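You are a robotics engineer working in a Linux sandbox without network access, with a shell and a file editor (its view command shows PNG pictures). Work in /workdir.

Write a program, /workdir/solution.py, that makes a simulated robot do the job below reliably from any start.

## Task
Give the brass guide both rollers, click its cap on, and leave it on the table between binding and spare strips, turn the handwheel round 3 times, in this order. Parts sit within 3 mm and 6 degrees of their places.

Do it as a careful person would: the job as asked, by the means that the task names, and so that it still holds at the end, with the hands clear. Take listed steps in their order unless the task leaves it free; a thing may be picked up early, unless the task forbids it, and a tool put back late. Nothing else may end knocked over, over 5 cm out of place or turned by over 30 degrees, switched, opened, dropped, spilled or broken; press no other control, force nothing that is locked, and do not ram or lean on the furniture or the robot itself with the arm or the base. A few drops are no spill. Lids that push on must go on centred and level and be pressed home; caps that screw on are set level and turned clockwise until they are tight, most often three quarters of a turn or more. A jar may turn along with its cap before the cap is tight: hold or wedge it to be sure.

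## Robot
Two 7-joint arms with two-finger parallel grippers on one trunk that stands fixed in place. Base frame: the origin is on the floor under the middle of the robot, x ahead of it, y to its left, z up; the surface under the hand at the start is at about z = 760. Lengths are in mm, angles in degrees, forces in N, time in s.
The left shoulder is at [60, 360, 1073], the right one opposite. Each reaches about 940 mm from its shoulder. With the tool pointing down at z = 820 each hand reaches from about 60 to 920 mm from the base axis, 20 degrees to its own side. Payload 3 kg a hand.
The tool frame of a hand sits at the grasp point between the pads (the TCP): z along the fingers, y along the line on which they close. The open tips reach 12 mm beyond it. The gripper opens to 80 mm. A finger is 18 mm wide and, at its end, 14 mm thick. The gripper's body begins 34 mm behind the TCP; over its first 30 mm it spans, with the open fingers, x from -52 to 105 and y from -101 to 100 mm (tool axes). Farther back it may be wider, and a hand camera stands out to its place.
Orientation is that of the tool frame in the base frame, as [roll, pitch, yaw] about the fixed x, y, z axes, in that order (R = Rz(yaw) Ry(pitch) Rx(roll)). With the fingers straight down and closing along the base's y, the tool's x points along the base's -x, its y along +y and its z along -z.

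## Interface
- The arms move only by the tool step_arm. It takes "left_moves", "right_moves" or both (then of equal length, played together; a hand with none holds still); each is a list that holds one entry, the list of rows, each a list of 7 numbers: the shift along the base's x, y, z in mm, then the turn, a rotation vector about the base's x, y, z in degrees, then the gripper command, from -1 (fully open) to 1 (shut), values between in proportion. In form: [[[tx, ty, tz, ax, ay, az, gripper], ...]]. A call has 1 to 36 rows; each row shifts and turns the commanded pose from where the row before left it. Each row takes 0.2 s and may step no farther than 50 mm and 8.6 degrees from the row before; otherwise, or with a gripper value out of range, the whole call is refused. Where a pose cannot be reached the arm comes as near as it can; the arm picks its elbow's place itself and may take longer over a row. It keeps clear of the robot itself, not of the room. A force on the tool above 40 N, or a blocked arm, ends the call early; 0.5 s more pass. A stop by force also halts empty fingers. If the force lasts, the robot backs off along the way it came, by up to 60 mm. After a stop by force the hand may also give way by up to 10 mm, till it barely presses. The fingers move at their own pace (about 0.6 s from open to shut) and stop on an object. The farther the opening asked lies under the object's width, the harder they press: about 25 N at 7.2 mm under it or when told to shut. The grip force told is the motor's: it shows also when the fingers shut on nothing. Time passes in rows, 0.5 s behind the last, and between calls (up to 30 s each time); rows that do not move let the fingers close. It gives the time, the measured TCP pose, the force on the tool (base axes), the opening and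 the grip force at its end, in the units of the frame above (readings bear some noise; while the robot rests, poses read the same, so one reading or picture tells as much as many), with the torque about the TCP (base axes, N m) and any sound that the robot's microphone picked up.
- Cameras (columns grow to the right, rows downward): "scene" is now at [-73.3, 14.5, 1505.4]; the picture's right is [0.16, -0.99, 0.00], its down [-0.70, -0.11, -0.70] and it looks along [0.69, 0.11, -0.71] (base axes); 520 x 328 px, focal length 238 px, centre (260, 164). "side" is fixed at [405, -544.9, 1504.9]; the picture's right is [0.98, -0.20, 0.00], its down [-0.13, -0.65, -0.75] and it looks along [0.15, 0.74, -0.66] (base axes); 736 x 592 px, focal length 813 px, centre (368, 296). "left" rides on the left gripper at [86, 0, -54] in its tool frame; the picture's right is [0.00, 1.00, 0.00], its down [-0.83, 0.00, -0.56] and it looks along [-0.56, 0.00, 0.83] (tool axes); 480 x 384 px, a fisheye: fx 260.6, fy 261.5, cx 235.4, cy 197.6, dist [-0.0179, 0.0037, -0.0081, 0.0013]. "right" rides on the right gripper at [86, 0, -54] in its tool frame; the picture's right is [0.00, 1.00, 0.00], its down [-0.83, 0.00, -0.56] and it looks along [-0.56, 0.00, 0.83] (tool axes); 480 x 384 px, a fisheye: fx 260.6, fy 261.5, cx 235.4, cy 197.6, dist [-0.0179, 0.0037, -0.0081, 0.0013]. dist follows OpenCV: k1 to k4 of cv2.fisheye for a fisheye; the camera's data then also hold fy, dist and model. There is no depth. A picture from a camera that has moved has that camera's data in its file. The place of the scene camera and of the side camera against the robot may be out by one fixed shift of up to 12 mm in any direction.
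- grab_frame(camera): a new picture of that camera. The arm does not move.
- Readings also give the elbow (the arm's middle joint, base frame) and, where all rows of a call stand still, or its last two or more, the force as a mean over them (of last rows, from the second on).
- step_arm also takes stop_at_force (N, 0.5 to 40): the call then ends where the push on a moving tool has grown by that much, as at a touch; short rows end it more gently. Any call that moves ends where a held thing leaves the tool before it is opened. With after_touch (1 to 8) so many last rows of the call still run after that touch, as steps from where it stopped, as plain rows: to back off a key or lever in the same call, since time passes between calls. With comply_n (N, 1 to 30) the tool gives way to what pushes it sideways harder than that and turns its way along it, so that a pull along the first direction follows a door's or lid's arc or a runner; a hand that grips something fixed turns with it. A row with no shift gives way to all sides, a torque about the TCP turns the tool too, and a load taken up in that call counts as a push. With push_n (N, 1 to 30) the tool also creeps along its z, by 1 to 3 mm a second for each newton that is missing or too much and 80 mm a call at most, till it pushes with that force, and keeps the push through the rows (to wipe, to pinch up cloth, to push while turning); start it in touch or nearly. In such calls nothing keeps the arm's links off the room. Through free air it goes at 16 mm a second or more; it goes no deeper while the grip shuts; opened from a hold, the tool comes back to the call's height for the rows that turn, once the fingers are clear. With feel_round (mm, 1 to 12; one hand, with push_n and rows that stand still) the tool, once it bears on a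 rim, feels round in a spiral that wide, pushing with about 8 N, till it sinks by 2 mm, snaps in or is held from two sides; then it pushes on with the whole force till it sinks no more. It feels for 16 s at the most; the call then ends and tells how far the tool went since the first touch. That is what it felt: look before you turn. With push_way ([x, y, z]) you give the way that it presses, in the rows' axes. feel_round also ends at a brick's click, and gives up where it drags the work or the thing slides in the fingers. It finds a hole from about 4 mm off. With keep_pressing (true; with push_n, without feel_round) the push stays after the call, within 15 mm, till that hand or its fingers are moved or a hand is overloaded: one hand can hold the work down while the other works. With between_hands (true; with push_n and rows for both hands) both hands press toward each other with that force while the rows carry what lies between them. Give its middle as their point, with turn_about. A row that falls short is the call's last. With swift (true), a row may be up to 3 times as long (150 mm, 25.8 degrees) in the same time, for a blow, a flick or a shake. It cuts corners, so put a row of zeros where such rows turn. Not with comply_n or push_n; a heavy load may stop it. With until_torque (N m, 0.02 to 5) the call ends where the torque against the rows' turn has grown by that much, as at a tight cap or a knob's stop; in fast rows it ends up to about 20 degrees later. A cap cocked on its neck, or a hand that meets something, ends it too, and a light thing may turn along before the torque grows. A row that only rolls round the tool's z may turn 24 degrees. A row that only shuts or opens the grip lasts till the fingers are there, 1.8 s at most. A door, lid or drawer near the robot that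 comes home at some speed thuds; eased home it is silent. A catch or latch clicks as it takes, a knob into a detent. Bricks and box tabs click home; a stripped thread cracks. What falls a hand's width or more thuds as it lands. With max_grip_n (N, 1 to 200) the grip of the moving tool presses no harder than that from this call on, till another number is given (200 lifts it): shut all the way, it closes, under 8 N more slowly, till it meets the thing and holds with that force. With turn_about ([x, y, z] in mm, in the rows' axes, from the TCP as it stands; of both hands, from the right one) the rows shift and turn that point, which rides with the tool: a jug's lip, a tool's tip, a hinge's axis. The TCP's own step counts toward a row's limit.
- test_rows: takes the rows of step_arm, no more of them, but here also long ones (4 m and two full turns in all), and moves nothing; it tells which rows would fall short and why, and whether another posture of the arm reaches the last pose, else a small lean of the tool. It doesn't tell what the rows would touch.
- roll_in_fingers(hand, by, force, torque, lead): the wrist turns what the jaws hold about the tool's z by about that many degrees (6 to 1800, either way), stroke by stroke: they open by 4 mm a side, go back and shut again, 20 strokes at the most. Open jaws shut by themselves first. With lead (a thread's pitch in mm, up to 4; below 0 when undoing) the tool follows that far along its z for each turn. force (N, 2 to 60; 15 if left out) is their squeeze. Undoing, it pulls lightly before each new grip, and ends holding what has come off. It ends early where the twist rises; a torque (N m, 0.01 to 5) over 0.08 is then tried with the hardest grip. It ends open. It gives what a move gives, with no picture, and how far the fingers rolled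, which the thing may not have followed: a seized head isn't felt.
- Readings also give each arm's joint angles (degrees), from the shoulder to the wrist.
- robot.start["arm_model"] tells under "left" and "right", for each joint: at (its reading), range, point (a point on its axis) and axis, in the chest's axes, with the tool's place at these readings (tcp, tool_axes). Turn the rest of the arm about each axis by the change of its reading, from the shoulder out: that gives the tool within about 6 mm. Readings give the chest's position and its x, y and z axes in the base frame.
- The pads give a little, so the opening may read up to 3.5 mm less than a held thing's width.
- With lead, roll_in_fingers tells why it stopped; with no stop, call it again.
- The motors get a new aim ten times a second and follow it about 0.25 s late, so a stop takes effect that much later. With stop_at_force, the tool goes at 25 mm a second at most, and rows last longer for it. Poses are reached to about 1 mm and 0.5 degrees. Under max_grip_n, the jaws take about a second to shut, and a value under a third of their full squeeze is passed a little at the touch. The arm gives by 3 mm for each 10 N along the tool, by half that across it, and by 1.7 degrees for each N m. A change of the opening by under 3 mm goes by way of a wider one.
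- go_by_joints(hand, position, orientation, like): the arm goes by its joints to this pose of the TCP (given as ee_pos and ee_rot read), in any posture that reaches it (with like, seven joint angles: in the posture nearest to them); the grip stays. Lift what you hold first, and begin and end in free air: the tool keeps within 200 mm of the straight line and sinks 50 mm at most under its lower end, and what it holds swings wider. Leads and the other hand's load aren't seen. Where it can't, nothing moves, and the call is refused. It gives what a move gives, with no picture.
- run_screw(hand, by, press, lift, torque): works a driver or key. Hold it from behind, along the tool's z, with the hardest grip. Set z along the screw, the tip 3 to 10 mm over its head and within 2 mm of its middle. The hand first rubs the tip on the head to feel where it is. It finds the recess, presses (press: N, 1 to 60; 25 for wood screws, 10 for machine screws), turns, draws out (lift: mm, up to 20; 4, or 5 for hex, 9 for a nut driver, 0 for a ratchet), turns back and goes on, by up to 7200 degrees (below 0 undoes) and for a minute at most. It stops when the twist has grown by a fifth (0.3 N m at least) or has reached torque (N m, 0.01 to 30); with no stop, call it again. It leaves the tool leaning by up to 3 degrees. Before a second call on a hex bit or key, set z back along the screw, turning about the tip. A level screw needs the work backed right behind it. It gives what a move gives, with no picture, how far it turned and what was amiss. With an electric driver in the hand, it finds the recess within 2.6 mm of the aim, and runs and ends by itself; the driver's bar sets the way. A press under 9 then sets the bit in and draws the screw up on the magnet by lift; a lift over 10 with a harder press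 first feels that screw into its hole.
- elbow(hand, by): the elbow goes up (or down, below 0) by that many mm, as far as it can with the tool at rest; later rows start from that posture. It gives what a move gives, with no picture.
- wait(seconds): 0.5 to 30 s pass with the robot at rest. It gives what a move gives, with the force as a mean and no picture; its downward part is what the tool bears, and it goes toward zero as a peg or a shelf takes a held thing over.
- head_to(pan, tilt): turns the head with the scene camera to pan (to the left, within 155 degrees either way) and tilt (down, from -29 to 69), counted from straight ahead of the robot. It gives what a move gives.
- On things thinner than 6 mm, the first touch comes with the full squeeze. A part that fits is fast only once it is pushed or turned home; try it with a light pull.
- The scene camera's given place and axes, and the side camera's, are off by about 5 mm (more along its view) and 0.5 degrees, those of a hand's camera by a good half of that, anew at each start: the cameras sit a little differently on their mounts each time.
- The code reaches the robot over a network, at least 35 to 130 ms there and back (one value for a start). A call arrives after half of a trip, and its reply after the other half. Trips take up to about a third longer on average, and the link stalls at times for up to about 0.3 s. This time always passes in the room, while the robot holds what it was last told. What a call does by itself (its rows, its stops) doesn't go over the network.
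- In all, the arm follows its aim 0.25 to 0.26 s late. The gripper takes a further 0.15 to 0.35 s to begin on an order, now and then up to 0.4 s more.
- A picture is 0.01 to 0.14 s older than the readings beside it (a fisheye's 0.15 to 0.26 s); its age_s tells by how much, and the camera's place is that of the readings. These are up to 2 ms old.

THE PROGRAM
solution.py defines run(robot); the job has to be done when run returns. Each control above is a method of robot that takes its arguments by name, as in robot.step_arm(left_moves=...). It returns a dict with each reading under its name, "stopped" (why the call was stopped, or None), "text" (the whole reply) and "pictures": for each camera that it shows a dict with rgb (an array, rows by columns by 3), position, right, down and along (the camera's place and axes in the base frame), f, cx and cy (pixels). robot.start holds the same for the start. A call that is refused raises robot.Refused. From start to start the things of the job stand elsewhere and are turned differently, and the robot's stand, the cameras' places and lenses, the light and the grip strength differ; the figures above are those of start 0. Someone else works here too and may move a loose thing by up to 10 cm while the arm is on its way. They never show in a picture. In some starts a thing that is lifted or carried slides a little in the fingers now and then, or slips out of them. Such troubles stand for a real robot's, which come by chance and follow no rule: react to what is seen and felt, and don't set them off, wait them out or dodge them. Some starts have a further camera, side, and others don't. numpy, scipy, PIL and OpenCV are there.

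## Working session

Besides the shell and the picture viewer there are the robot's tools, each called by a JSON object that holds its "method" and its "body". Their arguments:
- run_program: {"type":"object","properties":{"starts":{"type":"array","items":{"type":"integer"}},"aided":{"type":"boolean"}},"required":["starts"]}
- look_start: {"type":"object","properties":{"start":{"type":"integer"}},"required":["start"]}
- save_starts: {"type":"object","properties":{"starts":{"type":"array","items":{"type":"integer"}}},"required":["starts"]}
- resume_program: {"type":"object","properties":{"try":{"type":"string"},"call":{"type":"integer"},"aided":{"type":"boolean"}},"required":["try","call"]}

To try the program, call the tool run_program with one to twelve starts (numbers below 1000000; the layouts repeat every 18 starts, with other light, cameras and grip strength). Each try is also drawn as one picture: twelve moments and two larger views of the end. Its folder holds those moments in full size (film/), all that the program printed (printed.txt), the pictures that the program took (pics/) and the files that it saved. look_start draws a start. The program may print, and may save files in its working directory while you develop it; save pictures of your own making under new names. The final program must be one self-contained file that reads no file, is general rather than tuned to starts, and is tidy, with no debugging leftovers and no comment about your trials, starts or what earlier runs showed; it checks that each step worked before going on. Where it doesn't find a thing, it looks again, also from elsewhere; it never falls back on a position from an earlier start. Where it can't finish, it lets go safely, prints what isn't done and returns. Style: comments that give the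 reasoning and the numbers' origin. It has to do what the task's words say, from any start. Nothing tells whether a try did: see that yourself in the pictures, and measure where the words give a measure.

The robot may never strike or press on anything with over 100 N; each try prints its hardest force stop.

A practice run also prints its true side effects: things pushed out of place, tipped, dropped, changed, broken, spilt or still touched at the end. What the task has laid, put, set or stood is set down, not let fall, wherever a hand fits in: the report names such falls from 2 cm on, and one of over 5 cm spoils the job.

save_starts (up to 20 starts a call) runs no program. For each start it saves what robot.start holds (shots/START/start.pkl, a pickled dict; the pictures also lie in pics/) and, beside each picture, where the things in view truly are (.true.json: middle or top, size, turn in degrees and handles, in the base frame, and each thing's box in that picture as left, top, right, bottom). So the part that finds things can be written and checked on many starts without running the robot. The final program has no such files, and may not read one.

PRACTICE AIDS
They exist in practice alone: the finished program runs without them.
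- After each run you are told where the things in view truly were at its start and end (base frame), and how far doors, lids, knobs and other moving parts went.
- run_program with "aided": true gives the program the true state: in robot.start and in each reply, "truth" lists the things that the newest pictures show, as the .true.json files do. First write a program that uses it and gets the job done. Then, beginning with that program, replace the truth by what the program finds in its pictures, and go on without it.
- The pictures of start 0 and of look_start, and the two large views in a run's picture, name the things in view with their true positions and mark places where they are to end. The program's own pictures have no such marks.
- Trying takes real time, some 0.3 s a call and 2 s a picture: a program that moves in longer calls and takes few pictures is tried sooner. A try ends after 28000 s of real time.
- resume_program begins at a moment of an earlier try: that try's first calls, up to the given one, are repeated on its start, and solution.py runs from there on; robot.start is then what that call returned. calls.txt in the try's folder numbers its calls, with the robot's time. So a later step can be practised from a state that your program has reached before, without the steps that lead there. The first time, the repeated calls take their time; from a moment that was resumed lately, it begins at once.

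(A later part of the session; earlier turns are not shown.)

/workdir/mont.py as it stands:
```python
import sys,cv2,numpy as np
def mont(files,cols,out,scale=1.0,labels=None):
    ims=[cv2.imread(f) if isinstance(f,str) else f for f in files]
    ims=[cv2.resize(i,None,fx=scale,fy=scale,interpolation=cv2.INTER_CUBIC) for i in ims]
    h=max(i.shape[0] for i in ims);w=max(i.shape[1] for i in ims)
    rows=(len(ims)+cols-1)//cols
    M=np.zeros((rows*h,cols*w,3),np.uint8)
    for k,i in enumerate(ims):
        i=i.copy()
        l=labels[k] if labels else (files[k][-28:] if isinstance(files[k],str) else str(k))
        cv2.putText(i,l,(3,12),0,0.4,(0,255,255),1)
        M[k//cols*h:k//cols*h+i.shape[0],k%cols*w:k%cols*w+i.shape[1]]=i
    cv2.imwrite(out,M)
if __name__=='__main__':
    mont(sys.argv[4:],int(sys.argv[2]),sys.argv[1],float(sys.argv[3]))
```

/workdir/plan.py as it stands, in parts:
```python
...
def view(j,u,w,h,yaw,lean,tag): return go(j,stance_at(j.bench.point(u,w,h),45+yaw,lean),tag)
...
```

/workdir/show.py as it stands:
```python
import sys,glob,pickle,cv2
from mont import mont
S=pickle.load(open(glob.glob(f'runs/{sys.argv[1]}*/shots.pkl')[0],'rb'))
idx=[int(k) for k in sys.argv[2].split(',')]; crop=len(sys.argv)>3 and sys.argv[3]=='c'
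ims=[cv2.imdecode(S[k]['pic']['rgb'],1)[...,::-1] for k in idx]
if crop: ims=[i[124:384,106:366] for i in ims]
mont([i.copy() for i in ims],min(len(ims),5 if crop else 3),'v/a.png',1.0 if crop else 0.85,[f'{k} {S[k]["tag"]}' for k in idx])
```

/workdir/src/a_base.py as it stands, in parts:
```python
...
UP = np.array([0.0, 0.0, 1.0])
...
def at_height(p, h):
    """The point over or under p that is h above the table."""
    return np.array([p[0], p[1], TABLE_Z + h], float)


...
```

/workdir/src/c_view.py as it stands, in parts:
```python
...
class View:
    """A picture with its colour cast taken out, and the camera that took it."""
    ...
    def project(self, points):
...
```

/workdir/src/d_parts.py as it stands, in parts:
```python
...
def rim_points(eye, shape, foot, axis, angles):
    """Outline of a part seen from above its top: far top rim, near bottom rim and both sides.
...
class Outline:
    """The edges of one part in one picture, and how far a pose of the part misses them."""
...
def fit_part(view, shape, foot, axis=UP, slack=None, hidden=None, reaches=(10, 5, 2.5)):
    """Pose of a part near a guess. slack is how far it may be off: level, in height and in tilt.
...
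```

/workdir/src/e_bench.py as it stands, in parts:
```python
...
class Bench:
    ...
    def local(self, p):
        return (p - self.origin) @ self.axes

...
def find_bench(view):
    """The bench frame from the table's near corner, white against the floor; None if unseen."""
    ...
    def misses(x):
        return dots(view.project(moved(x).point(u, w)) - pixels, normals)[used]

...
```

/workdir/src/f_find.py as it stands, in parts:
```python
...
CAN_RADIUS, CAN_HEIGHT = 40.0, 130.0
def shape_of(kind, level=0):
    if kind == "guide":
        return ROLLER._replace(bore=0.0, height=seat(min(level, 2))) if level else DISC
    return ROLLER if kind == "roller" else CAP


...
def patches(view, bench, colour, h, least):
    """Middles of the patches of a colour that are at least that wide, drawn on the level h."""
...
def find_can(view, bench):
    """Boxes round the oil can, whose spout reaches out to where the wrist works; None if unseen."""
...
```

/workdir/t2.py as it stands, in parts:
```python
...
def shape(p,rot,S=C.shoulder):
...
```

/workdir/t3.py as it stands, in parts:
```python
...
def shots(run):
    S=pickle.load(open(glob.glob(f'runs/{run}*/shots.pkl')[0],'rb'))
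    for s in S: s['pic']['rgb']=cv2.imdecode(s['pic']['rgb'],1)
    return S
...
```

```bash
cd /workdir; head -60 runs/018_start109/log.txt | cut -c1-220; echo; echo ------; cat runs/018_start113/log.txt | cut -c1-260 | sed -n 1,140p
```

```text
[0 t6][1 t8][2 t11][3 t14][4 t17]table [720.59 -43.8  760.  ] 44.99689300788585 18
 travel [ -60. -200.  170.] [135. -12.] [ 18.  11.  14. 132.   1.  26. -14.]
[5 t23]survey cap0[548.18 -96.23]s1.00 guide0[677.87  70.06]s0.95 roller0[537.57 -39.58]s0.95 roller0[607.88  29.54]s0.92
 travel [-126. -132.   62.] [75.  0.] [ 21.  35.  19. 110. -18.  37. -53.]
[6 t28]  elbow [ 21.  35.  19. 110. -18.  37. -53.] [ 38.  33.   2. 111.  -1.  36. -64.] [-31.1 -39.9   5.7] [0.2 0.  0. ] 2.2 None 
 travel [-126. -132.   62.] [135.   0.] [ 49.  34.  -9. 110.   8.  37. -10.]
[7 t34] travel [-126. -132.   62.] [195.   0.] [ 60.  36. -21. 110.  19.  38.  42.]
[8 t39]  elbow [ 60.  36. -21. 110.  19.  38.  42.] [ 50.  34. -10. 110.   9.  36.  49.] [20.  28.3  4.7] [0.1 0.2 0.1] 2.1 None 
 travel [-126. -132.   62.] [240.   0.] [ 58.  35. -18. 110.  17.  37.  89.]
[9 t44] travel [-126. -132.   70.] [135.  30.] [39. 49.  2. 77. -4. 84. -3.]
[10 t51] travel [-126. -132.  150.] [135.   0.] [ 36.  24.   4. 111.  -2.  45.  -4.]
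[11 t54]  calib 26 [-0.09 -0.6  -3.44 -0.09  0.28  0.08] 3.7204775209999994
mount [-0.09 -0.6  -3.44 -0.09  0.28  0.08] [721.59 -43.21 760.  ] 44.92846770687305 [-212.88 -212.88  -11.46  -11.46  171.    188.     12.  ]
 travel [ -60. -200.  170.] [134.93 -12.  ] [ 28.  10.   4. 132.   5.  26. -17.]
[12 t62]survey cap0[547.72 -94.01]s1.00 guide0[676.63  72.69]s0.98 roller0[604.61  33.67]s0.85 roller0[535.62 -34.39]s0.80
 travel [ -29. -137.   56.] [194.93 -25.  ] [ 66.  39. -33. 119.  -3.  12.  59.]
[13 t71]  sight roller0[555.43  13.13]s0.97 moved [-49.18 -20.54]
  elbow [ 66.  39. -33. 119.  -3.  12.  59.] [ 46.  34. -15. 117. -38.  16.  84.] [43.2 56.8 15. ] [-0.1  0.4 -0.3] 2.6 None 
 travel [ -78. -157.   56.] [104.93 -25.  ] [-11.  41.  40. 125. -30.   8. -28.]
[14 t80]  sight roller0[555.57  12.04]s0.98 moved [ 0.14 -1.09]
  sink False [-0.37 -0.04  0.22] z 792.5 [ 0.5 -1.   0.1]
[15 t82]  sight roller0[555.89  11.71]s0.98 moved [ 0.32 -0.32]
  sink True [-0.59  0.29  5.32] z 775.0 [-0.6  0.2  0.3]
  shut 38.6 [ 0.17 -0.02  0.14]
[16 t90]  load roller off [-0.19  0.68 -0.42] tilt [ 0.02  0.02 -0.01] s0.91 w 38.6 F [ 0.17 -0.02  0.14]
[17 t91]  load roller off [ 0.01  0.42 -0.42] tilt [ 0.03 -0.08 -0.02] s0.94 w 38.6 F [-0.08 -0.11 -0.01]
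  elbow [ -9.  44.  37. 124. -31.   6. -28.] [  7.  37.  28. 124.  21.   5. -68.] [-27.3 -61.2  24.2] [0.2 0.5 0.2] 2.4 None 
 travel [  50. -113.   61.] [119.93 -25.  ] [  9.  39.  17. 110.  22.  12. -60.]
[18 t97]  load roller off [-0.19  0.94 -0.48] tilt [ 0.26 -0.21 -0.12] s0.94 w 38.5 F [ 0.36 -0.02 -0.26]
  sight guide0[677.57  72.1 ]s0.88 moved [ 0.95 -0.6 ]
[19 t98]  load roller off [-0.    0.79 -0.19] tilt [ 0.32 -0.25 -0.15] s0.94 w 38.5 F [ 0.08 -0.07 -0.04]
  sight guide0[677.2   72.18]s0.88 moved [-0.37  0.09]
  sink True [-0.16  0.12  2.1 ] z 780.0 [ 0.5 -0.1 -0.1]
[20 t112]  sight guide1[677.59  73.01]s0.90 moved [0.39 0.82]
 travel [ -60. -200.  170.] [134.93 -12.  ] [ 34.  10.  -1. 132.   6.  26. -17.]
[21 t119]survey guide1[678.08  73.82]s0.98 cap0[547.86 -93.97]s1.00 roller0[535.72 -34.09]s0.83
 travel [ -60. -200.  170.] [134.93 -12.  ] [ 34.  10.  -1. 132.   6.  26. -18.]
[22 t126]survey guide1[677.89  73.6 ]s0.98 cap0[547.46 -93.96]s1.00 roller0[535.39 -34.25]s0.87
 travel [ -60. -200.  170.] [134.93 -12.  ] [ 34.  10.  -1. 132.   6.  26. -18.]
[23 t132]survey guide1[678.22  73.97]s1.00 cap0[547.83 -93.62]s1.00 roller0[535.72 -33.88]s0.90
 travel [ -60. -200.  170.] [134.93 -12.  ] [ 33.  10.  -1. 132.   7.  26. -19.]
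[24 t138]survey guide1[677.99  73.55]s1.00 cap0[547.6  -94.13]s1.00 roller0[535.61 -34.42]s0.82
 travel [ -60. -200.  170.] [134.93 -12.  ] [ 33.  10.  -1. 132.   6.  26. -18.]
[25 t145]survey guide1[677.91  73.62]s1.00 cap0[547.68 -93.9 ]s1.00 roller0[535.64 -34.2 ]s0.87
 travel [ -60. -200.  170.] [134.93 -12.  ] [ 33.  10.  -1. 132.   6.  26. -18.]
[26 t152]survey guide1[678.16  73.99]s1.00 cap0[547.85 -93.64]s1.00 roller0[535.8  -33.91]s0.93
 travel [ -60. -200.  170.] [134.93 -12.  ] [ 33.  10.  -1. 132.   6.  26. -18.]
[27 t158]survey guide1[678.58  73.74]s1.00 cap0[547.99 -94.13]s1.00 roller0[535.94 -34.32]s0.87

------
[0 t5]table [658.55 -54.52 760.  ] 45.09614832488383 18
 travel [ -60. -200.  170.] [135.1 -12. ] [ 19.   4.  18. 142.   1.  23.  -8.]
[1 t10] travel [ 100. -200.  170.] [135.1 -12. ] [  8.  11.  12. 132.   6.  27. -30.]
[2 t14] travel [-190. -200.  170.] [135.1 -12. ] [ 28.   5.  23. 141.  -8.  23.  13.]
[3 t19] travel [ 300. -200.  170.] [155.1 -12. ] [ -0.  26.   5. 108.   4.  35. -23.]
[4 t26] travel [-130. -130.  170.] [185.1 -12. ] [ 42.  15.   4. 124. -19.  35.  66.]
[5 t31]survey cap0[624.69 -68.39]s1.00 roller0[ 548.66 -111.36]s0.93 roller0[501.19  13.76]s0.90 guide0[543.1   62.14]s0.98
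 travel [ -63. -160.   62.] [75.1  0. ] [ 13.  28.  24. 124. -21.  32. -53.]
[6 t38]  elbow [ 13.  28.  24. 124. -21.  32. -53.] [ 32.  26.   6. 125.  -5.  30. -64.] [-27.8 -30.3   4.9] [ 0.  -0.1  0. ] 2.1 None 
 travel [ -63. -160.   62.] [135.1   0. ] [ 43.  26.  -4. 125.   4.  29. -10.]
[7 t43] travel [ -63. -160.   62.] [195.1   0. ] [ 55.  27. -16. 124.  14.  31.  43.]
[8 t48] travel [ -63. -160.   62.] [240.1   0. ] [ 63.  28. -24. 124.  22.  32.  83.]
[9 t52]  !! travel there is no clear way for the arm
  elbow [ 63.  28. -24. 124.  22.  32.  83.] [ 53.  27. -14. 124.  13.  30.  89.] [18.2 21.6  0.9] [ 0.  -0.1 -0.4] 2.0 None 
 travel [ -63. -160.  150.] [135.1   0. ] [ 36.  15.   2. 125.  -1.  40.  -6.]
[10 t59]  calib 32 [0.47 0.04 0.64 0.06 0.14 0.22] 3.943871618000001
mount [0.47 0.04 0.64 0.06 0.14 0.22] [660.65 -52.22 760.  ] 44.95215816588429 [-278.79 -278.79  -27.55  -27.55  171.    188.     12.  ]
 travel [ -60. -200.  170.] [134.95 -12.  ] [ 34.   4.   3. 141.   4.  23. -12.]
[11 t66]survey cap0[621.31 -66.49]s1.00 guide0[542.71  63.07]s0.95 roller0[ 544.15 -108.39]s0.88 roller0[498.58  13.51]s0.88
 travel [ -68. -161.   53.] [104.95   0.  ] [ 33.  27.   5. 125.  -4.  28. -34.]
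[12 t73]  sight roller0[498.29  13.34]s0.97 moved [-0.29 -0.17]
  sink False [-0.59 -0.04  0.7 ] z 790.3 [0.3 0.7 0. ]
[13 t75]  sight roller0[498.96  12.31]s0.97 moved [ 0.67 -1.03]
  sink True [-0.36  0.29  5.3 ] z 772.3 [-0.5  0.2  0.9]
  shut 39.3 [-0.03 -0.01  0.  ]
[14 t84]  load roller off [0.24 0.62 0.33] tilt [ 0.02  0.82 -0.  ] s1.00 w 39.3 F [-0.03 -0.01  0.  ]
[15 t85]  load roller off [0.6  1.08 0.3 ] tilt [-0.3   0.75 -0.  ] s1.00 w 39.3 F [-0.01  0.01 -0.2 ]
 travel [  -2. -164.   58.] [134.95   0.  ] [ 33.  27.  -1. 123.   1.  30. -14.]
[16 t90]  load roller off [-0.28  0.7   0.65] tilt [ 0.06  0.73 -0.  ] s1.00 w 39.3 F [ 0.22  0.33 -0.08]
  sight guide0[543.06  62.42]s0.88 moved [ 0.35 -0.65]
[17 t91]  load roller off [-0.5   0.64  0.55] tilt [ 0.1   0.76 -0.  ] s0.98 w 39.3 F [-0.19  0.27 -0.43]
  sight guide0[543.21  62.25]s0.89 moved [ 0.15 -0.17]
  sink True [-0.52  0.96  1.6 ] z 777.0 [-0.4 -1.   1. ]
[18 t104]  sight guide1[542.86  64.54]s0.98 moved [-0.36  2.29]
 travel [-122.  -43.   53.] [164.95   0.  ] [48. 42. -4. 97.  4. 42. 27.]
[19 t111]  !! sight the roller is not where it was
 travel [ -60. -200.  170.] [134.95 -12.  ] [ 37.   4.  -0. 141.   4.  23. -12.]
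[20 t116]survey guide1[542.95  64.28]s0.95 cap0[621.6  -66.82]s1.00 roller0[455.   -90.38]s0.88
 travel [-172. -118.   53.] [134.95   0.  ] [ 49.  31.  -0. 116.   0.  32.   3.]
[21 t122]  sight roller0[455.4  -90.76]s0.95 moved [ 0.4  -0.38]
  sink False [-1.2  -0.64 -0.2 ] z 789.4 [ 0.  -1.1  0.3]
[22 t124]  sight roller0[455.31 -90.76]s0.98 moved [-0.08 -0.  ]
  sink True [-1.21 -1.14  5.6 ] z 772.6 [-0.9  0.8 -0.9]
  shut 38.3 [0.19 0.01 0.22]
[23 t133]  load roller off [-0.12  0.59  0.29] tilt [0.79 1.49 0.01] s0.98 w 38.3 F [0.19 0.01 0.22]
[24 t135]  load roller off [-0.18  0.7   0.13] tilt [0.15 1.1  0.  ] s1.00 w 38.3 F [-0.3   0.18 -0.25]
 travel [  -1. -164.   58.] [134.95   0.  ] [ 33.  27.  -1. 123.   1.  30. -14.]
[25 t139]  load roller off [-0.62  0.84  0.47] tilt [0.02 0.83 0.  ] s0.93 w 38.3 F [-0.23 -0.04 -0.18]
  sight guide1[543.31  63.76]s0.97 moved [ 0.36 -0.51]
[26 t141]  load roller off [-0.53  0.43  0.39] tilt [0.07 0.86 0.  ] s0.96 w 38.3 F [ 0.3  -0.08 -0.44]
  sight guide1[543.24  63.81]s1.00 moved [-0.07  0.05]
  sink True [-0.09  0.14 12.79] z 798.8 [ 0.   0.4 -0.9]
  sink True [ 0.71 -0.56  2.49] z 788.5 [-0.3 -0.9  0.1]
[27 t153]  sight guide2[544.48  63.72]s0.98 moved [ 1.24 -0.09]
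 travel [-38. -17.  56.] [209.95 -25.  ] [ 74.  53. -38.  95.   9.  34.  73.]
[28 t161]  sight cap0[621.08 -68.25]s0.81 moved [-0.52 -1.43]
  sink False [0.02 0.85 0.22] z 797.9 [-0.1  1.1  0. ]
[29 t162]  sight cap0[619.26 -68.44]s0.79 moved [-1.82 -0.18]
  sink True [0.14 0.54 5.32] z 775.0 [-0.4  0.2  0.5]
  shut 15.0 [0.13 0.   0.02]
[30 t170]  !! check_load the cap is no longer in the fingers as it was taken
  elbow [ 74.  52. -38.  96.   9.  33.  73.] [ 55.  45. -17.  95. -21.  35.  91.] [52.1 48.9 28.6] [-0.2  0.  -0.2] 1.5 None 
 travel [-40. -18.  37.] [209.95 -25.  ] [ 55.  48. -17.  94. -21.  34.  92.]
  sink True [0.19 0.13 3.7 ] z 776.8 [ 0.8 -1.5 -0.6]
 travel [ -60. -200.  170.] [134.95 -12.  ] [ 19.   4.  18. 141.   1.  23. -10.]
[31 t190]survey guide2[544.49  64.21]s1.00 cap0[621.64 -66.06]s1.00
 travel [-37. -18.  56.] [209.95 -25.  ] [ 56.  46. -18.  96. -20.  34.  90.]
[32 t199]  sight cap0[621.02 -67.28]s0.81 moved [-0.62 -1.22]
  sink False [0.08 0.58 1.22] z 798.9 [0.1 0.4 0.3]
[33 t201]  sight cap0[620.26 -67.73]s0.79 moved [-0.77 -0.45]
  sink True [0.44 0.63 5.12] z 774.8 [ 0.6  0.4 -0.5]
  shut 15.1 [-0.18  0.23 -0.01]
[34 t210]  load cap off [0.27 0.53 0.48] tilt [ 0.03  0.91 -0.01] s0.52 w 15.1 F [-0.18  0.23 -0.01]
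[35 t212]  load cap off [ 0.13  0.38 -0.05] tilt [-0.49  6.21  0.24] s0.97 w 15.1 F [0.49 0.04 0.27]
 travel [  -0. -164.   61.] [104.95 -25.  ] [-18.  36.  42. 133. -18.   5. -42.]
[36 t222]  load cap off [-0.05  1.38 -0.06] tilt [-1.11  3.93  0.52] s0.97 w 15.0 F [ 0.33  0.34 -0.23]
  sight guide2[544.62  63.08]s0.86 moved [ 0.12 -1.13]
[37 t223]  load cap off [0.01 0.46 0.21] tilt [ 0.71  4.37 -0.33] s0.97 w 15.0 F [ 0.02  0.05 -0.26]
  sight guide2[544.66  62.96]s0.86 moved [ 0.04 -0.12]
  sink True [ 0.65  0.14 10.3 ] z 811.1 [ 0.9  0.9 -0.1]
  sink True [-0.05  0.54 10.4 ] z 811.2 [-0.1 -0.2  0.7]
  follow stopped in row 2 (left hand): it sank and bears again, or is held from two sides; the commanded pose is now th ['the left tool went since the first touch: [-2.0, 1.2, -9.9]', 'heard: snap'] [542.8  64.3 800.8] [-0.45  0.58  8.38] 15.0
[38 t236]  sight guide3[543.87  62.88]s0.90 moved [-0.8  -0.08]
  elbow [-19.  35.  43. 134. -18.   5. -42.] [  5.  27.  28. 131.  43.   9. -88.] [-32.3 -77.6  25.3] [-0.1  0.   0.5] 2.6 None 
 travel [ 330. -190.  120.] [164.95 -12.  ] [ 20.  37. -18. 100.  23.  34. -26.]
[39 t242]place [821.46 299.08 760.  ] [ 362. -135.    0.]
 travel [  -1. -164.   65.] [104.95 -12.  ] [ 26.  25.   6. 129.  18.  19. -61.]
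[40 t249]  sight guide3[543.81  63.37]s0.86 moved [-0.06  0.49]
  sink False [-0.11  0.13  1.19] z 823.0 [-0.2  0.8  0.3]
[41 t250]  sight guide3[543.27  63.14]s0.86 moved [-0.53 -0.23]
  sink True [-0.37  0.26  6.19] z 800.0 [-0.8 -0.7  0.5]
  shut 15.1 [-0.26 -0.12 -0.02]
[42 t258]  load guide off [-0.18  0.15  0.24] tilt [ 1.87 -0.36 -0.39] s0.71 w 15.1 F [-0.26 -0.12 -0.02]
[43 t260]  load guide off [0.83 0.24 1.74] tilt [ 0.41  4.45 -0.09] s0.68 w 15.1 F [ 0.15  0.04 -0.75]
  follow stopped in row 12 (left hand): the held thing left the tool; the commanded pose is now the measured one [] [646.1 167.7 822.4] [ 0.6  0.5 -0.5] 0.0
  !! travel stopped in row 12 (left hand): the held thing left the tool; the commanded pose is now the measured one
 travel [ -60. -200.  170.] [134.95 -12.  ] [ 41.   5.  -4. 141.   4.  23. -12.]
[44 t270]survey guide3[602.35 125.91]s0.86
 travel [  85. -167.   65.] [134.95 -12.  ] [ 25.  27.  -1. 126.  16.  16. -36.]
[45 t277]  sight guide3[602.59 125.2 ]s0.86 moved [ 0.23 -0.71]
  sink False [-0.69  0.    0.29] z 822.1 [0.1 0.  0. ]
[46 t278]  sight guide3[602.89 125.11]s0.86 moved [ 0.31 -0.08]
  sink True [ 0.31 -0.41  6.19] z 800.0 [ 0.1 -0.2  0.5]
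  shut 15.2 [-0.02 -0.05  0.19]
[47 t286]  load guide off [0.6  0.86 1.33] tilt [-0.1   4.    0.01] s0.67 w 15.2 F [-0.02 -0.05  0.19]
[48 t288]  load guide off [1.05 1.18 1.89] tilt [-0.66  6.26  0.12] s0.70 w 15.2 F [-0.25  0.28 -0.78]
 travel [ 362. -136.   61.] [134.95 -12.  ] [  5.  52.  -2.  79.  15.  41. -52.]
[49 t294]  load guide off [0.63 1.11 1.86] tilt [-0.7   4.56  0.13] s0.70 w 15.2 F [ 0.07  0.04 -1.04]
  sink True [0.18 0.98 3.8 ] z 800.5 [ 1.4  0.  -0.3]
[50 t304]  sight guide3[821.69 301.18]s0.81 moved [0.23 2.1 ]
 travel [-72.  10. 235.] [44.95 42.  ] [ 42.  39.  11.  77. -50.  77. -67.]
[51 t317] travel [-72. -30. 235.] [44.95 42.  ] [ 41.  32.  11.  88. -51.  74. -63.]
[52 t320]  mark 0.5
wheel (array([661.31, -53.5 , 962.  ]), np.float64(0.5)) 0.0
 travel [ -4.   1. 272.] [44.95 65.  ] [ 46.  40.   4.  78. -68.  83. -62.]
  shut 75.8 [ 3.17 -1.3  -0.16]
  shut 75.0 [ 3.14 -1.48  0.12]
  shut 75.0 [-1.39  2.66 -0.02]
 travel [-72.  10. 235.] [44.95 42.  ] [ 47.  39.   5.  77. -47.  76. -67.]
[53 t391] travel [-72. -30. 235.] [44.95 42.  ] [ 46.  32.   5.  88. -47.  72. -64.]
[54 t394]  mark 12.5
wheel (array([661.32, -53.34, 962.  ]), np.float64(12.5)) 378.1258229816702
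 travel [ -4.   1. 272.] [44.95 65.  ] [ 50.  39.  -2.  79. -65.  80. -63.]
  shut 74.0 [-4.72  3.97  0.65]
  shut 74.6 [-0.5   0.65  0.34]
  shut 74.6 [-1.23  2.78 -0.01]
 travel [-72.  10. 235.] [44.95 42.  ] [ 51.  40.  -1.  77. -43.  74. -69.]
[55 t463] travel [-72. -30. 235.] [44.95 42.  ] [ 51.  32.  -1.  89. -44.  70. -66.]
[56 t465]  mark 9.0
wheel (array([661.3 , -53.36, 962.  ]), np.float64(9.0)) 738.1490592393247
 travel [ -4.   1. 272.] [44.95 65.  ] [ 55.  39. -10.  80. -61.  78. -64.]
  shut 75.5 [-3.78  3.02  1.05]
  shut 74.9 [-4.22  3.72  1.03]
  shut 75.3 [-1.39  2.42  0.13]
 travel [-72.  10. 235.] [44.95 42.  ] [ 56.  40.  -9.  77. -39.  72. -71.]
[57 t535]  elbow [ 56.  40.  -9.  77. -39.  72. -71.] [ 56.  40.  -9.  77. -39.  71. -71.] [5.  2.6 3.1] [0.1 0.1 0.2] 1.4 None 
 travel [-72. -30. 235.] [44.95 42.  ] [ 57.  32.  -9.  90. -41.  68. -67.]
[58 t538]  mark 8.5
wheel (array([661.16, -53.53, 962.  ]), np.float64(8.5)) 1098.6664061825365
 travel [ -60. -200.  300.] [134.95   0.  ] [ 47.  -4. -10. 125.  -1.  59.  -8.]
```

```bash
cd /workdir; python3 show.py 018_start109 0,1,2,3,4,5; cat runs/018_start110/log.txt | cut -c1-240
```

```text
[0 t5][1 t8][2 t10][3 t13][4 t16]table [684.97 -11.14 760.  ] 44.54436511842005 18
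  elbow [ 14.  -8.  13. 109.  -3.  93. -18.] [ 14.  -8.  13. 109.  -3.  93. -18.] [ 0.  -1.3  5.3] [ 0.  -0.1 -0.1] 1.9 None 
 travel [ -60. -200.  170.] [134.54 -12.  ] [ 17.   4.  15. 142.   4.  23. -18.]
[5 t21]survey cap0[529.53 -56.97]s1.00 guide0[664.06 149.44]s0.98 roller0[468.56 -23.31]s0.93 roller0[545.35  48.82]s0.93
 travel [-163. -143.   62.] [74.54  0.  ] [ 24.  27.  18. 124. -16.  31. -51.]
[6 t26] travel [-163. -143.   62.] [134.54   0.  ] [ 35.  26.   8. 125.  -6.  30.   2.]
[7 t31] travel [-163. -143.   62.] [194.54   0.  ] [ 47.  26.  -4. 125.   3.  29.  56.]
[8 t36] travel [-163. -143.   62.] [239.54   0.  ] [ 55.  26. -12. 124.  10.  30.  96.]
[9 t41]  !! travel there is no clear way for the arm
 travel [-163. -143.  150.] [134.54   0.  ] [ 39.  15.   5. 125.  -2.  40.  -1.]
[10 t51]  calib 21 [ 2.85  4.01 -4.58  0.1   0.03 -0.18] 3.39568081
mount [ 2.85  4.01 -4.58  0.1   0.03 -0.18] [686.79 -12.99 760.  ] 44.72757052539796 [-208.99 -208.99   -6.08   -6.08  171.    188.     12.  ]
 travel [ -60. -200.  170.] [134.73 -12.  ] [ 29.   4.   3. 141.   7.  24. -20.]
[11 t58]survey cap0[533.3  -58.45]s1.00 guide0[668.99 152.66]s0.98 roller0[546.45  52.09]s0.93 roller0[516.74  -1.27]s0.90
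 travel [ -54. -145.   55.] [104.73 -20.  ] [ 13.  28.  20. 129.  27.  11. -72.]
[12 t65]  sight roller0[546.5   52.32]s0.98 moved [0.05 0.23]
  sink False [ 0.2   1.28 -0.55] z 791.4 [-0.6 -0.5  0.7]
[13 t67]  sight roller0[546.8  51. ]s1.00 moved [ 0.3  -1.32]
  sink True [ 0.1  -0.1   5.35] z 774.7 [ 0.5 -0.6 -0.6]
  shut 39.1 [-0.09 -0.24 -0.04]
[14 t75]  load roller off [ 0.31  0.51 -0.35] tilt [-0.02 -0.12  0.01] s0.98 w 39.1 F [-0.09 -0.24 -0.04]
[15 t76]  load roller off [ 0.55  0.52 -0.15] tilt [ 0.08 -0.26 -0.03] s0.96 w 39.1 F [ 0.03 -0.42  0.09]
 travel [ 104. -130.   61.] [119.73 -20.  ] [ 10.  34.  10. 115.  28.  18. -69.]
[16 t82]  load roller off [ 0.33  0.68 -0.21] tilt [-0.14 -0.65  0.05] s1.00 w 38.8 F [ 0.14  0.03 -0.31]
  sight guide0[668.21 152.98]s0.93 moved [-0.78  0.33]
[17 t84]  load roller off [ 0.32  0.99 -0.25] tilt [-0.25 -0.71  0.09] s1.00 w 38.8 F [-0.3   0.01 -0.08]
  sight guide0[668.56 153.2 ]s0.88 moved [0.35 0.21]
  sink True [ 0.37  1.38 33.1 ] z 810.7 [0.7 0.1 0.9]
  sink True [ 0.37  1.28 33.1 ] z 810.7 [-0.2 -0.5 -0.3]
  follow stopped in row 2 (left hand): it sank and bears again, or is held from two sides; the commanded pose is now th ['the left tool went since the first touch: [-0.9, -2.3, -30.7]'] [668.  152.5 779.7] [-0.66 -0.24  4.77] 38.7
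[18 t99]  sight guide1[668.58 152.57]s0.86 moved [ 0.02 -0.63]
 travel [-113. -128.   55.] [ 89.73 -20.  ] [ 17.  30.  21. 126.  25.  16. -79.]
[19 t107]  sight roller0[516.93  -1.05]s0.97 moved [0.2  0.22]
  sink False [-0.23 -0.65 -0.25] z 791.7 [ 0.4 -0.4  0.4]
[20 t109]  sight roller0[517.67  -1.97]s0.98 moved [ 0.74 -0.92]
  sink True [-0.47 -0.03  5.35] z 774.7 [ 0.3  0.4 -0.9]
  shut 38.2 [-0.27 -0.09  0.02]
[21 t117]  load roller off [ 0.09  0.74 -0.18] tilt [-0.17 -0.43  0.06] s1.00 w 38.2 F [-0.27 -0.09  0.02]
[22 t118]  load roller off [ 0.55  0.65 -0.34] tilt [ 0.02 -0.26 -0.01] s1.00 w 38.2 F [-0.17 -0.05 -0.35]
 travel [ 103. -130.   60.] [119.73 -20.  ] [ 12.  34.   7. 115.  30.  19. -70.]
[23 t125]  load roller off [ 0.3   0.3  -0.21] tilt [ 0.11 -0.4  -0.04] s1.00 w 38.2 F [ 0.24 -0.19 -0.44]
  sight guide1[668.1  152.96]s0.95 moved [-0.48  0.39]
[24 t127]  load roller off [ 0.31  0.44 -0.07] tilt [ 0.09 -0.48 -0.03] s1.00 w 38.2 F [-0.01 -0.19 -0.32]
  sight guide1[668.66 153.42]s0.93 moved [0.56 0.45]
  sink True [-0.09 -0.18 13.7 ] z 801.7 [ 0.3 -0.2  0.5]
  sink True [ 0.01 -0.18 13.7 ] z 801.7 [-1.   0.6  1. ]
  follow  ['the left tool went since the first touch: [0.3, -1.1, -0.1]'] [669.8 150.1 790.3] [-0.47  0.28  7.43] 38.1
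[25 t156]  sight guide2[669.43 151.69]s0.95 moved [ 0.76 -1.72]
 travel [-141.  -76.   55.] [104.73 -20.  ] [ 28.  34.  14. 119.  20.  12. -56.]
[26 t165]  sight cap0[534.33 -57.12]s0.90 moved [1.03 1.33]
  sink False [-0.93 -0.78 -0.95] z 796.4 [-0.1  0.2 -0.1]
[27 t167]  sight cap0[534.13 -56.5 ]s0.88 moved [-0.2   0.62]
  sink True [-0.63 -0.7   5.15] z 774.5 [-0.4 -0.2  0.5]
  shut 14.8 [-0.05  0.    0.11]
[28 t175]  load cap off [-0.08  0.92 -0.31] tilt [-1.59  5.16  0.58] s0.96 w 14.8 F [-0.05  0.    0.11]
[29 t177]  load cap off [-0.18  1.23 -0.21] tilt [-1.39  4.    0.51] s1.00 w 14.8 F [ 0.11 -0.19  0.09]
 travel [ 104. -129.   62.] [119.73 -20.  ] [ 10.  34.   9. 115.  28.  18. -69.]
[30 t184]  load cap off [-0.23  0.55 -0.62] tilt [ 0.6   4.03 -0.21] s0.96 w 14.8 F [ 0.32  0.17 -0.04]
  sight guide2[669.71 151.8 ]s0.98 moved [0.29 0.1 ]
[31 t185]  load cap off [-0.34  0.55 -0.49] tilt [ 0.11  3.71 -0.03] s0.96 w 14.8 F [-0.1  -0.14 -0.32]
  sight guide2[669.29 151.82]s0.90 moved [-0.42  0.02]
  sink True [ 0.73  0.35 10.5 ] z 811.7 [-0.3  0.4 -0.5]
  sink True [ 0.93  0.35 10.4 ] z 811.6 [-0.5  0.1  2.2]
  follow stopped in row 2 (left hand): it sank and bears again, or is held from two sides; the commanded pose is now th ['the left tool went since the first touch: [-0.9, 2.4, -8.4]', 'heard: snap'] [669.6 154.6 802.7] [-0.49  0.27  7.73] 1
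[32 t200]  !! sight the guide is not where it was
 travel [ -60. -200.  170.] [134.73 -12.  ] [ 33.   4.  -1. 140.   8.  24. -20.]
[33 t205]survey guide3[672.23 152.57]s0.88
 travel [ 330. -190.  120.] [164.73 -12.  ] [ 10.  40. -12.  94.  18.  37. -27.]
[34 t212]place [851.82 340.49 760.  ] [ 366. -135.    0.]
 travel [ 106. -128.   66.] [119.73 -25.  ] [  0.  35.  19. 116.  29.  14. -73.]
[35 t218]  !! sight the guide is not where it was
 travel [ -60. -200.  170.] [134.73 -12.  ] [ 29.   4.   3. 141.   8.  24. -20.]
[36 t224]survey guide3[672.44 152.46]s0.90
 travel [ 106. -128.   66.] [119.73 -25.  ] [  0.  35.  19. 116.  28.  14. -73.]
[37 t231]  !! sight the guide is not where it was
 travel [ -60. -200.  170.] [134.73 -12.  ] [ 29.   4.   3. 141.   6.  24. -19.]
[38 t236]survey guide3[672.79 152.42]s0.88
 travel [ 106. -127.   66.] [119.73 -25.  ] [  2.  35.  18. 116.  32.  14. -75.]
[39 t243]  !! sight the guide is not where it was
 travel [ -60. -200.  170.] [134.73 -12.  ] [ 31.   4.   0. 141.   8.  24. -20.]
[40 t249]survey guide3[672.38 152.6 ]s0.88
 travel [ 106. -128.   66.] [119.73 -25.  ] [  2.  35.  17. 116.  31.  15. -75.]
[41 t256]  !! sight the guide is not where it was
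 travel [ -60. -200.  170.] [134.73 -12.  ] [ 32.   4.  -0. 141.   8.  23. -20.]
[42 t261]survey guide3[672.74 152.65]s0.88
 travel [ 107. -128.   66.] [119.73 -25.  ] [  4.  34.  15. 116.  35.  16. -77.]
[43 t268]  sight guide3[672.28 152.72]s0.81 moved [-0.46  0.07]
  sink False [ 0.22 -0.12  0.42] z 823.3 [-0.2  0.5  0.4]
[44 t269]  sight guide3[672.21 152.23]s0.83 moved [-0.06 -0.48]
  sink True [ 0.79 -0.73  6.12] z 801.0 [0.  0.9 0.1]
  shut 15.4 [-0.26 -0.08 -0.09]
[45 t277]  load guide off [-0.34  0.29  0.15] tilt [-0.03 -2.43  0.02] s0.86 w 15.4 F [-0.26 -0.08 -0.09]
[46 t279]  load guide off [ 0.44  0.46 -0.13] tilt [ 0.58  1.14 -0.27] s0.87 w 15.4 F [ 0.1  -0.44 -0.8 ]
 travel [ 366. -135.   62.] [134.73 -25.  ] [ -4.  55.   4.  76.  26.  34. -67.]
[47 t284]  load guide off [-0.37  0.24  0.05] tilt [ 0.82 -2.72 -0.38] s0.77 w 15.4 F [ 0.26  0.01 -0.91]
  sink True [-0.55  0.14  3.9 ] z 802.2 [-0.7 -0.2  0.5]
[48 t294]  sight guide3[851.08 341.07]s0.88 moved [-0.74  0.58]
 travel [-72.  10. 235.] [44.73 42.  ] [ 37.  37.  12.  81. -52.  73. -68.]
[49 t308] travel [-72. -30. 235.] [44.73 42.  ] [ 36.  30.  12.  92. -52.  70. -64.]
[50 t310] travel [-60. -10. 260.] [44.73 40.  ] [ 35.  32.  12.  86. -50.  72. -70.]
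[51 t313]  mark -11.0
wheel (array([691.6 , -12.63, 962.  ]), np.float64(-11.0)) 0.0
 travel [  0.   3. 272.] [44.73 65.  ] [ 42.  37.   4.  82. -70.  78. -63.]
  follow the arm fell short [] [ 692.3  -18.7 1005.8] [10.39 -7.08 10.2 ] 49.6
  shut 49.5 [11.1  -8.04 18.4 ]
  follow the arm fell short [] [ 686.   -11.6 1005.6] [-0.05  0.05  0.13] 80.0
```

View /workdir/v/a.png

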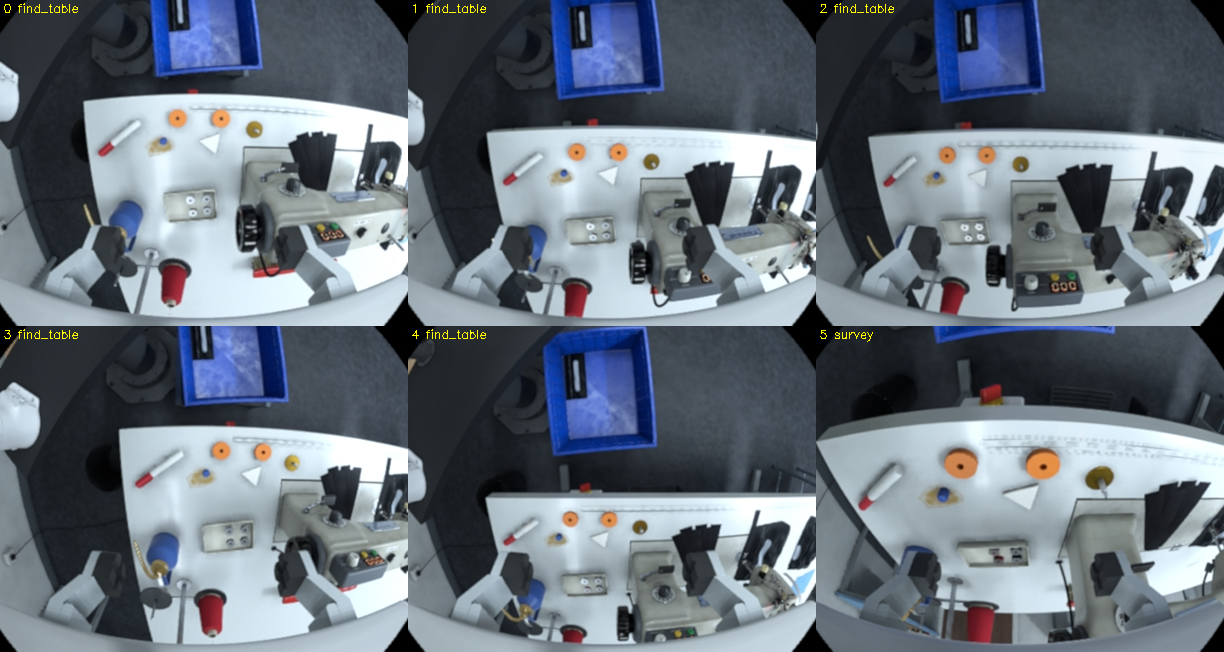

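```bash
cd /workdir; python3 show.py 018_start110 0,3,32,35,43,49; cat t8.py | head -30
```

```text
from t3 import *
import sys
np.set_printoptions(precision=1,suppress=True,linewidth=220)
def tparts(n):
    T=truth(n%18); out=[]
    for name,kind in (('guide roller','roller'),('brass guide','guide'),('guide cap','cap')):
        for t in T[name]:
            p=at_height(t['centre'],0)
            if all(apart(p,q)>3 for _,q in out): out.append((kind,p))
    return out,Bench(at_height(T['handwheel'][0]['pivot'],0),45.)
for run in sys.argv[1:]:
    n=int(run.split('start')[1]); S=shots(run); TP,B=tparts(n)
    idx=[k for k,s in enumerate(S) if s['tag']=='calibrate_camera']
    groups=[g for g in np.split(idx,np.flatnonzero(np.diff(idx)>1)+1)][:3]
    for g in groups:
        views=[View(S[k]['pic']) for k in [g[0]-1,*g]]; b=bench_of(S[g[0]])
        t=time.time()
        seen=[(v,p) for v in views for p in find_parts(v,b)]
        t1=time.time()
        m=calibrate([(v,shape_of(p.kind,p.level),p.foot) for v,p in seen])
        line=f'{run} {g[0]} n={len(seen)} {t1-t:.1f}s {time.time()-t1:.1f}s '
        if m is None: print(line,None); continue
        errs=[];sc=[]
        for v in views:
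            v.remount(m)
            for p in find_parts(v,b):
                d=min((p.foot-q for k,q in TP),key=np.linalg.norm)
                if np.linalg.norm(d)<10: errs.append(d[:2]); sc.append(p.score)
        errs=np.array(errs)
        ov=View(S[[k for k,s in enumerate(S) if s['tag']=='find_table'][-1]]['pic'],m); bb=fit_bench(ov,b)
```

View /workdir/v/a.png

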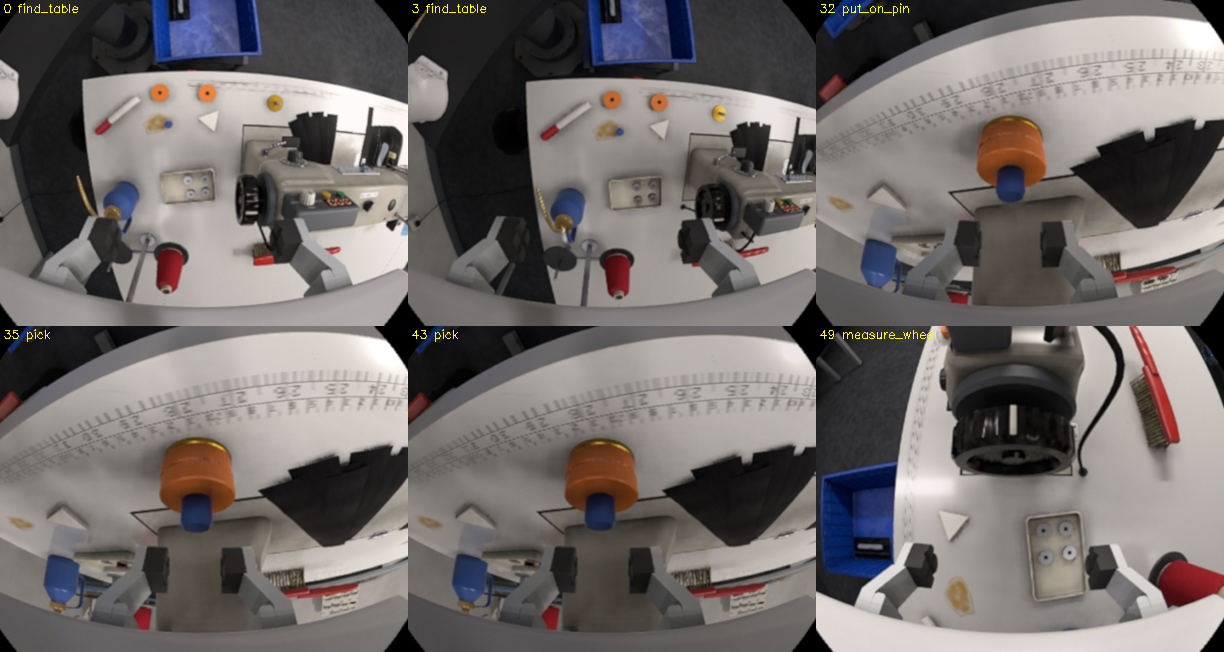

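```bash
cd /workdir; cat > ov.py <<'E'
from t3 import *
from mont import mont
import sys
def draw(view,shape,foot,axis=UP,hidden=None,z=4,half=60,swell=0.0):
    o=Outline(view,shape,foot,axis,2.5,hidden)
    c=view.project(foot+axis*shape.height/2).astype(int)
    im=np.asarray(view.picture['rgb']).copy(); im=cv2.copyMakeBorder(im,half,half,half,half,0)[c[1]:c[1]+2*half,c[0]:c[0]+2*half]
    im=cv2.resize(im,None,fx=z,fy=z,interpolation=cv2.INTER_CUBIC)
    P=view.project(rim_points(view.origin,shape,foot,axis,Outline.ANGLES)[0])
    m=np.full(len(P),np.nan); m[o.used]=o.misses(foot,axis,swell)
    f=lambda p:tuple(((p-c+half+0.5)*z).astype(int).tolist())
    for p,q,mm,s in zip(P,o.pixels,m,o.seen):
        col=(128,128,128) if not s else (255,0,255) if np.isnan(mm) else (0,255,0) if abs(mm)<1 else (255,0,0)
        cv2.circle(im,f(p),2,col,-1)
        if col==(255,0,0): cv2.circle(im,f(q),2,(0,255,255),-1)
    return im
E
cat > t15.py <<'E'
from ov import *
S=shots('018_start110'); ims=[];lab=[]
for k in (32,35,43,44,48,33):
    v=View(S[k]['pic'],S[k]['mount']); foot=at_height((672.3,152.6) if k!=48 else (851,341),0)
    f=fit_part(v,shape_of('guide',3),foot); ims.append(draw(v,shape_of('guide',3),f.foot,z=3,half=64)); lab.append(f'{k} {f.score:.2f}')
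mont(ims,3,'v/a.png',1,lab)
for run in ('018_start109','018_start110'):
  S=shots(run)
  for k in range(5):
    v=View(S[k]['pic']); b=find_bench(v)
    print(run,k,b and (b.origin.round(1),round(b.yaw,1),b.local(v.origin).round()), b and [(b.local(m).round(),round(w)) for m,w in patches(v,b,'blue',50,CAN_RADIUS)], b and bool(find_can(v,b)))
E
python3 t15.py
```

```text
018_start109 0 (array([731. , -54.3, 760. ]), np.float64(45.0), array([ -76., -207.,  495.])) [(array([-252.,   73.,    0.]), 65)] False
018_start109 1 (array([731. , -54.3, 760. ]), np.float64(45.0), array([ -54., -285.,  495.])) [(array([-236.,   54.,    0.]), 48)] False
018_start109 2 (array([728.6, -50.8, 760. ]), np.float64(45.6), array([  41., -287.,  495.])) [] False
018_start109 3 None None None
018_start109 4 (array([720.6, -43.8, 760. ]), np.float64(45.0), array([ -32., -375.,  495.])) [(array([-254.,  109.,    0.]), 52), (array([-236.,   65.,    0.]), 46)] True
018_start110 0 (array([694.8, -19.1, 760. ]), np.float64(44.6), array([ -76., -156.,  495.])) [(array([-251.,   72.,    0.]), 63)] False
018_start110 1 (array([693.1, -18. , 760. ]), np.float64(44.6), array([ -56., -231.,  495.])) [(array([-241.,   61.,    0.]), 53)] False
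018_start110 2 (array([692.8, -16.6, 760. ]), np.float64(44.5), array([  38., -238.,  494.])) [] False
018_start110 3 None None None
018_start110 4 (array([685. , -11.1, 760. ]), np.float64(44.5), array([ -33., -329.,  495.])) [(array([-240.,   78.,    0.]), 46), (array([-255.,  115.,    0.]), 42)] True
```

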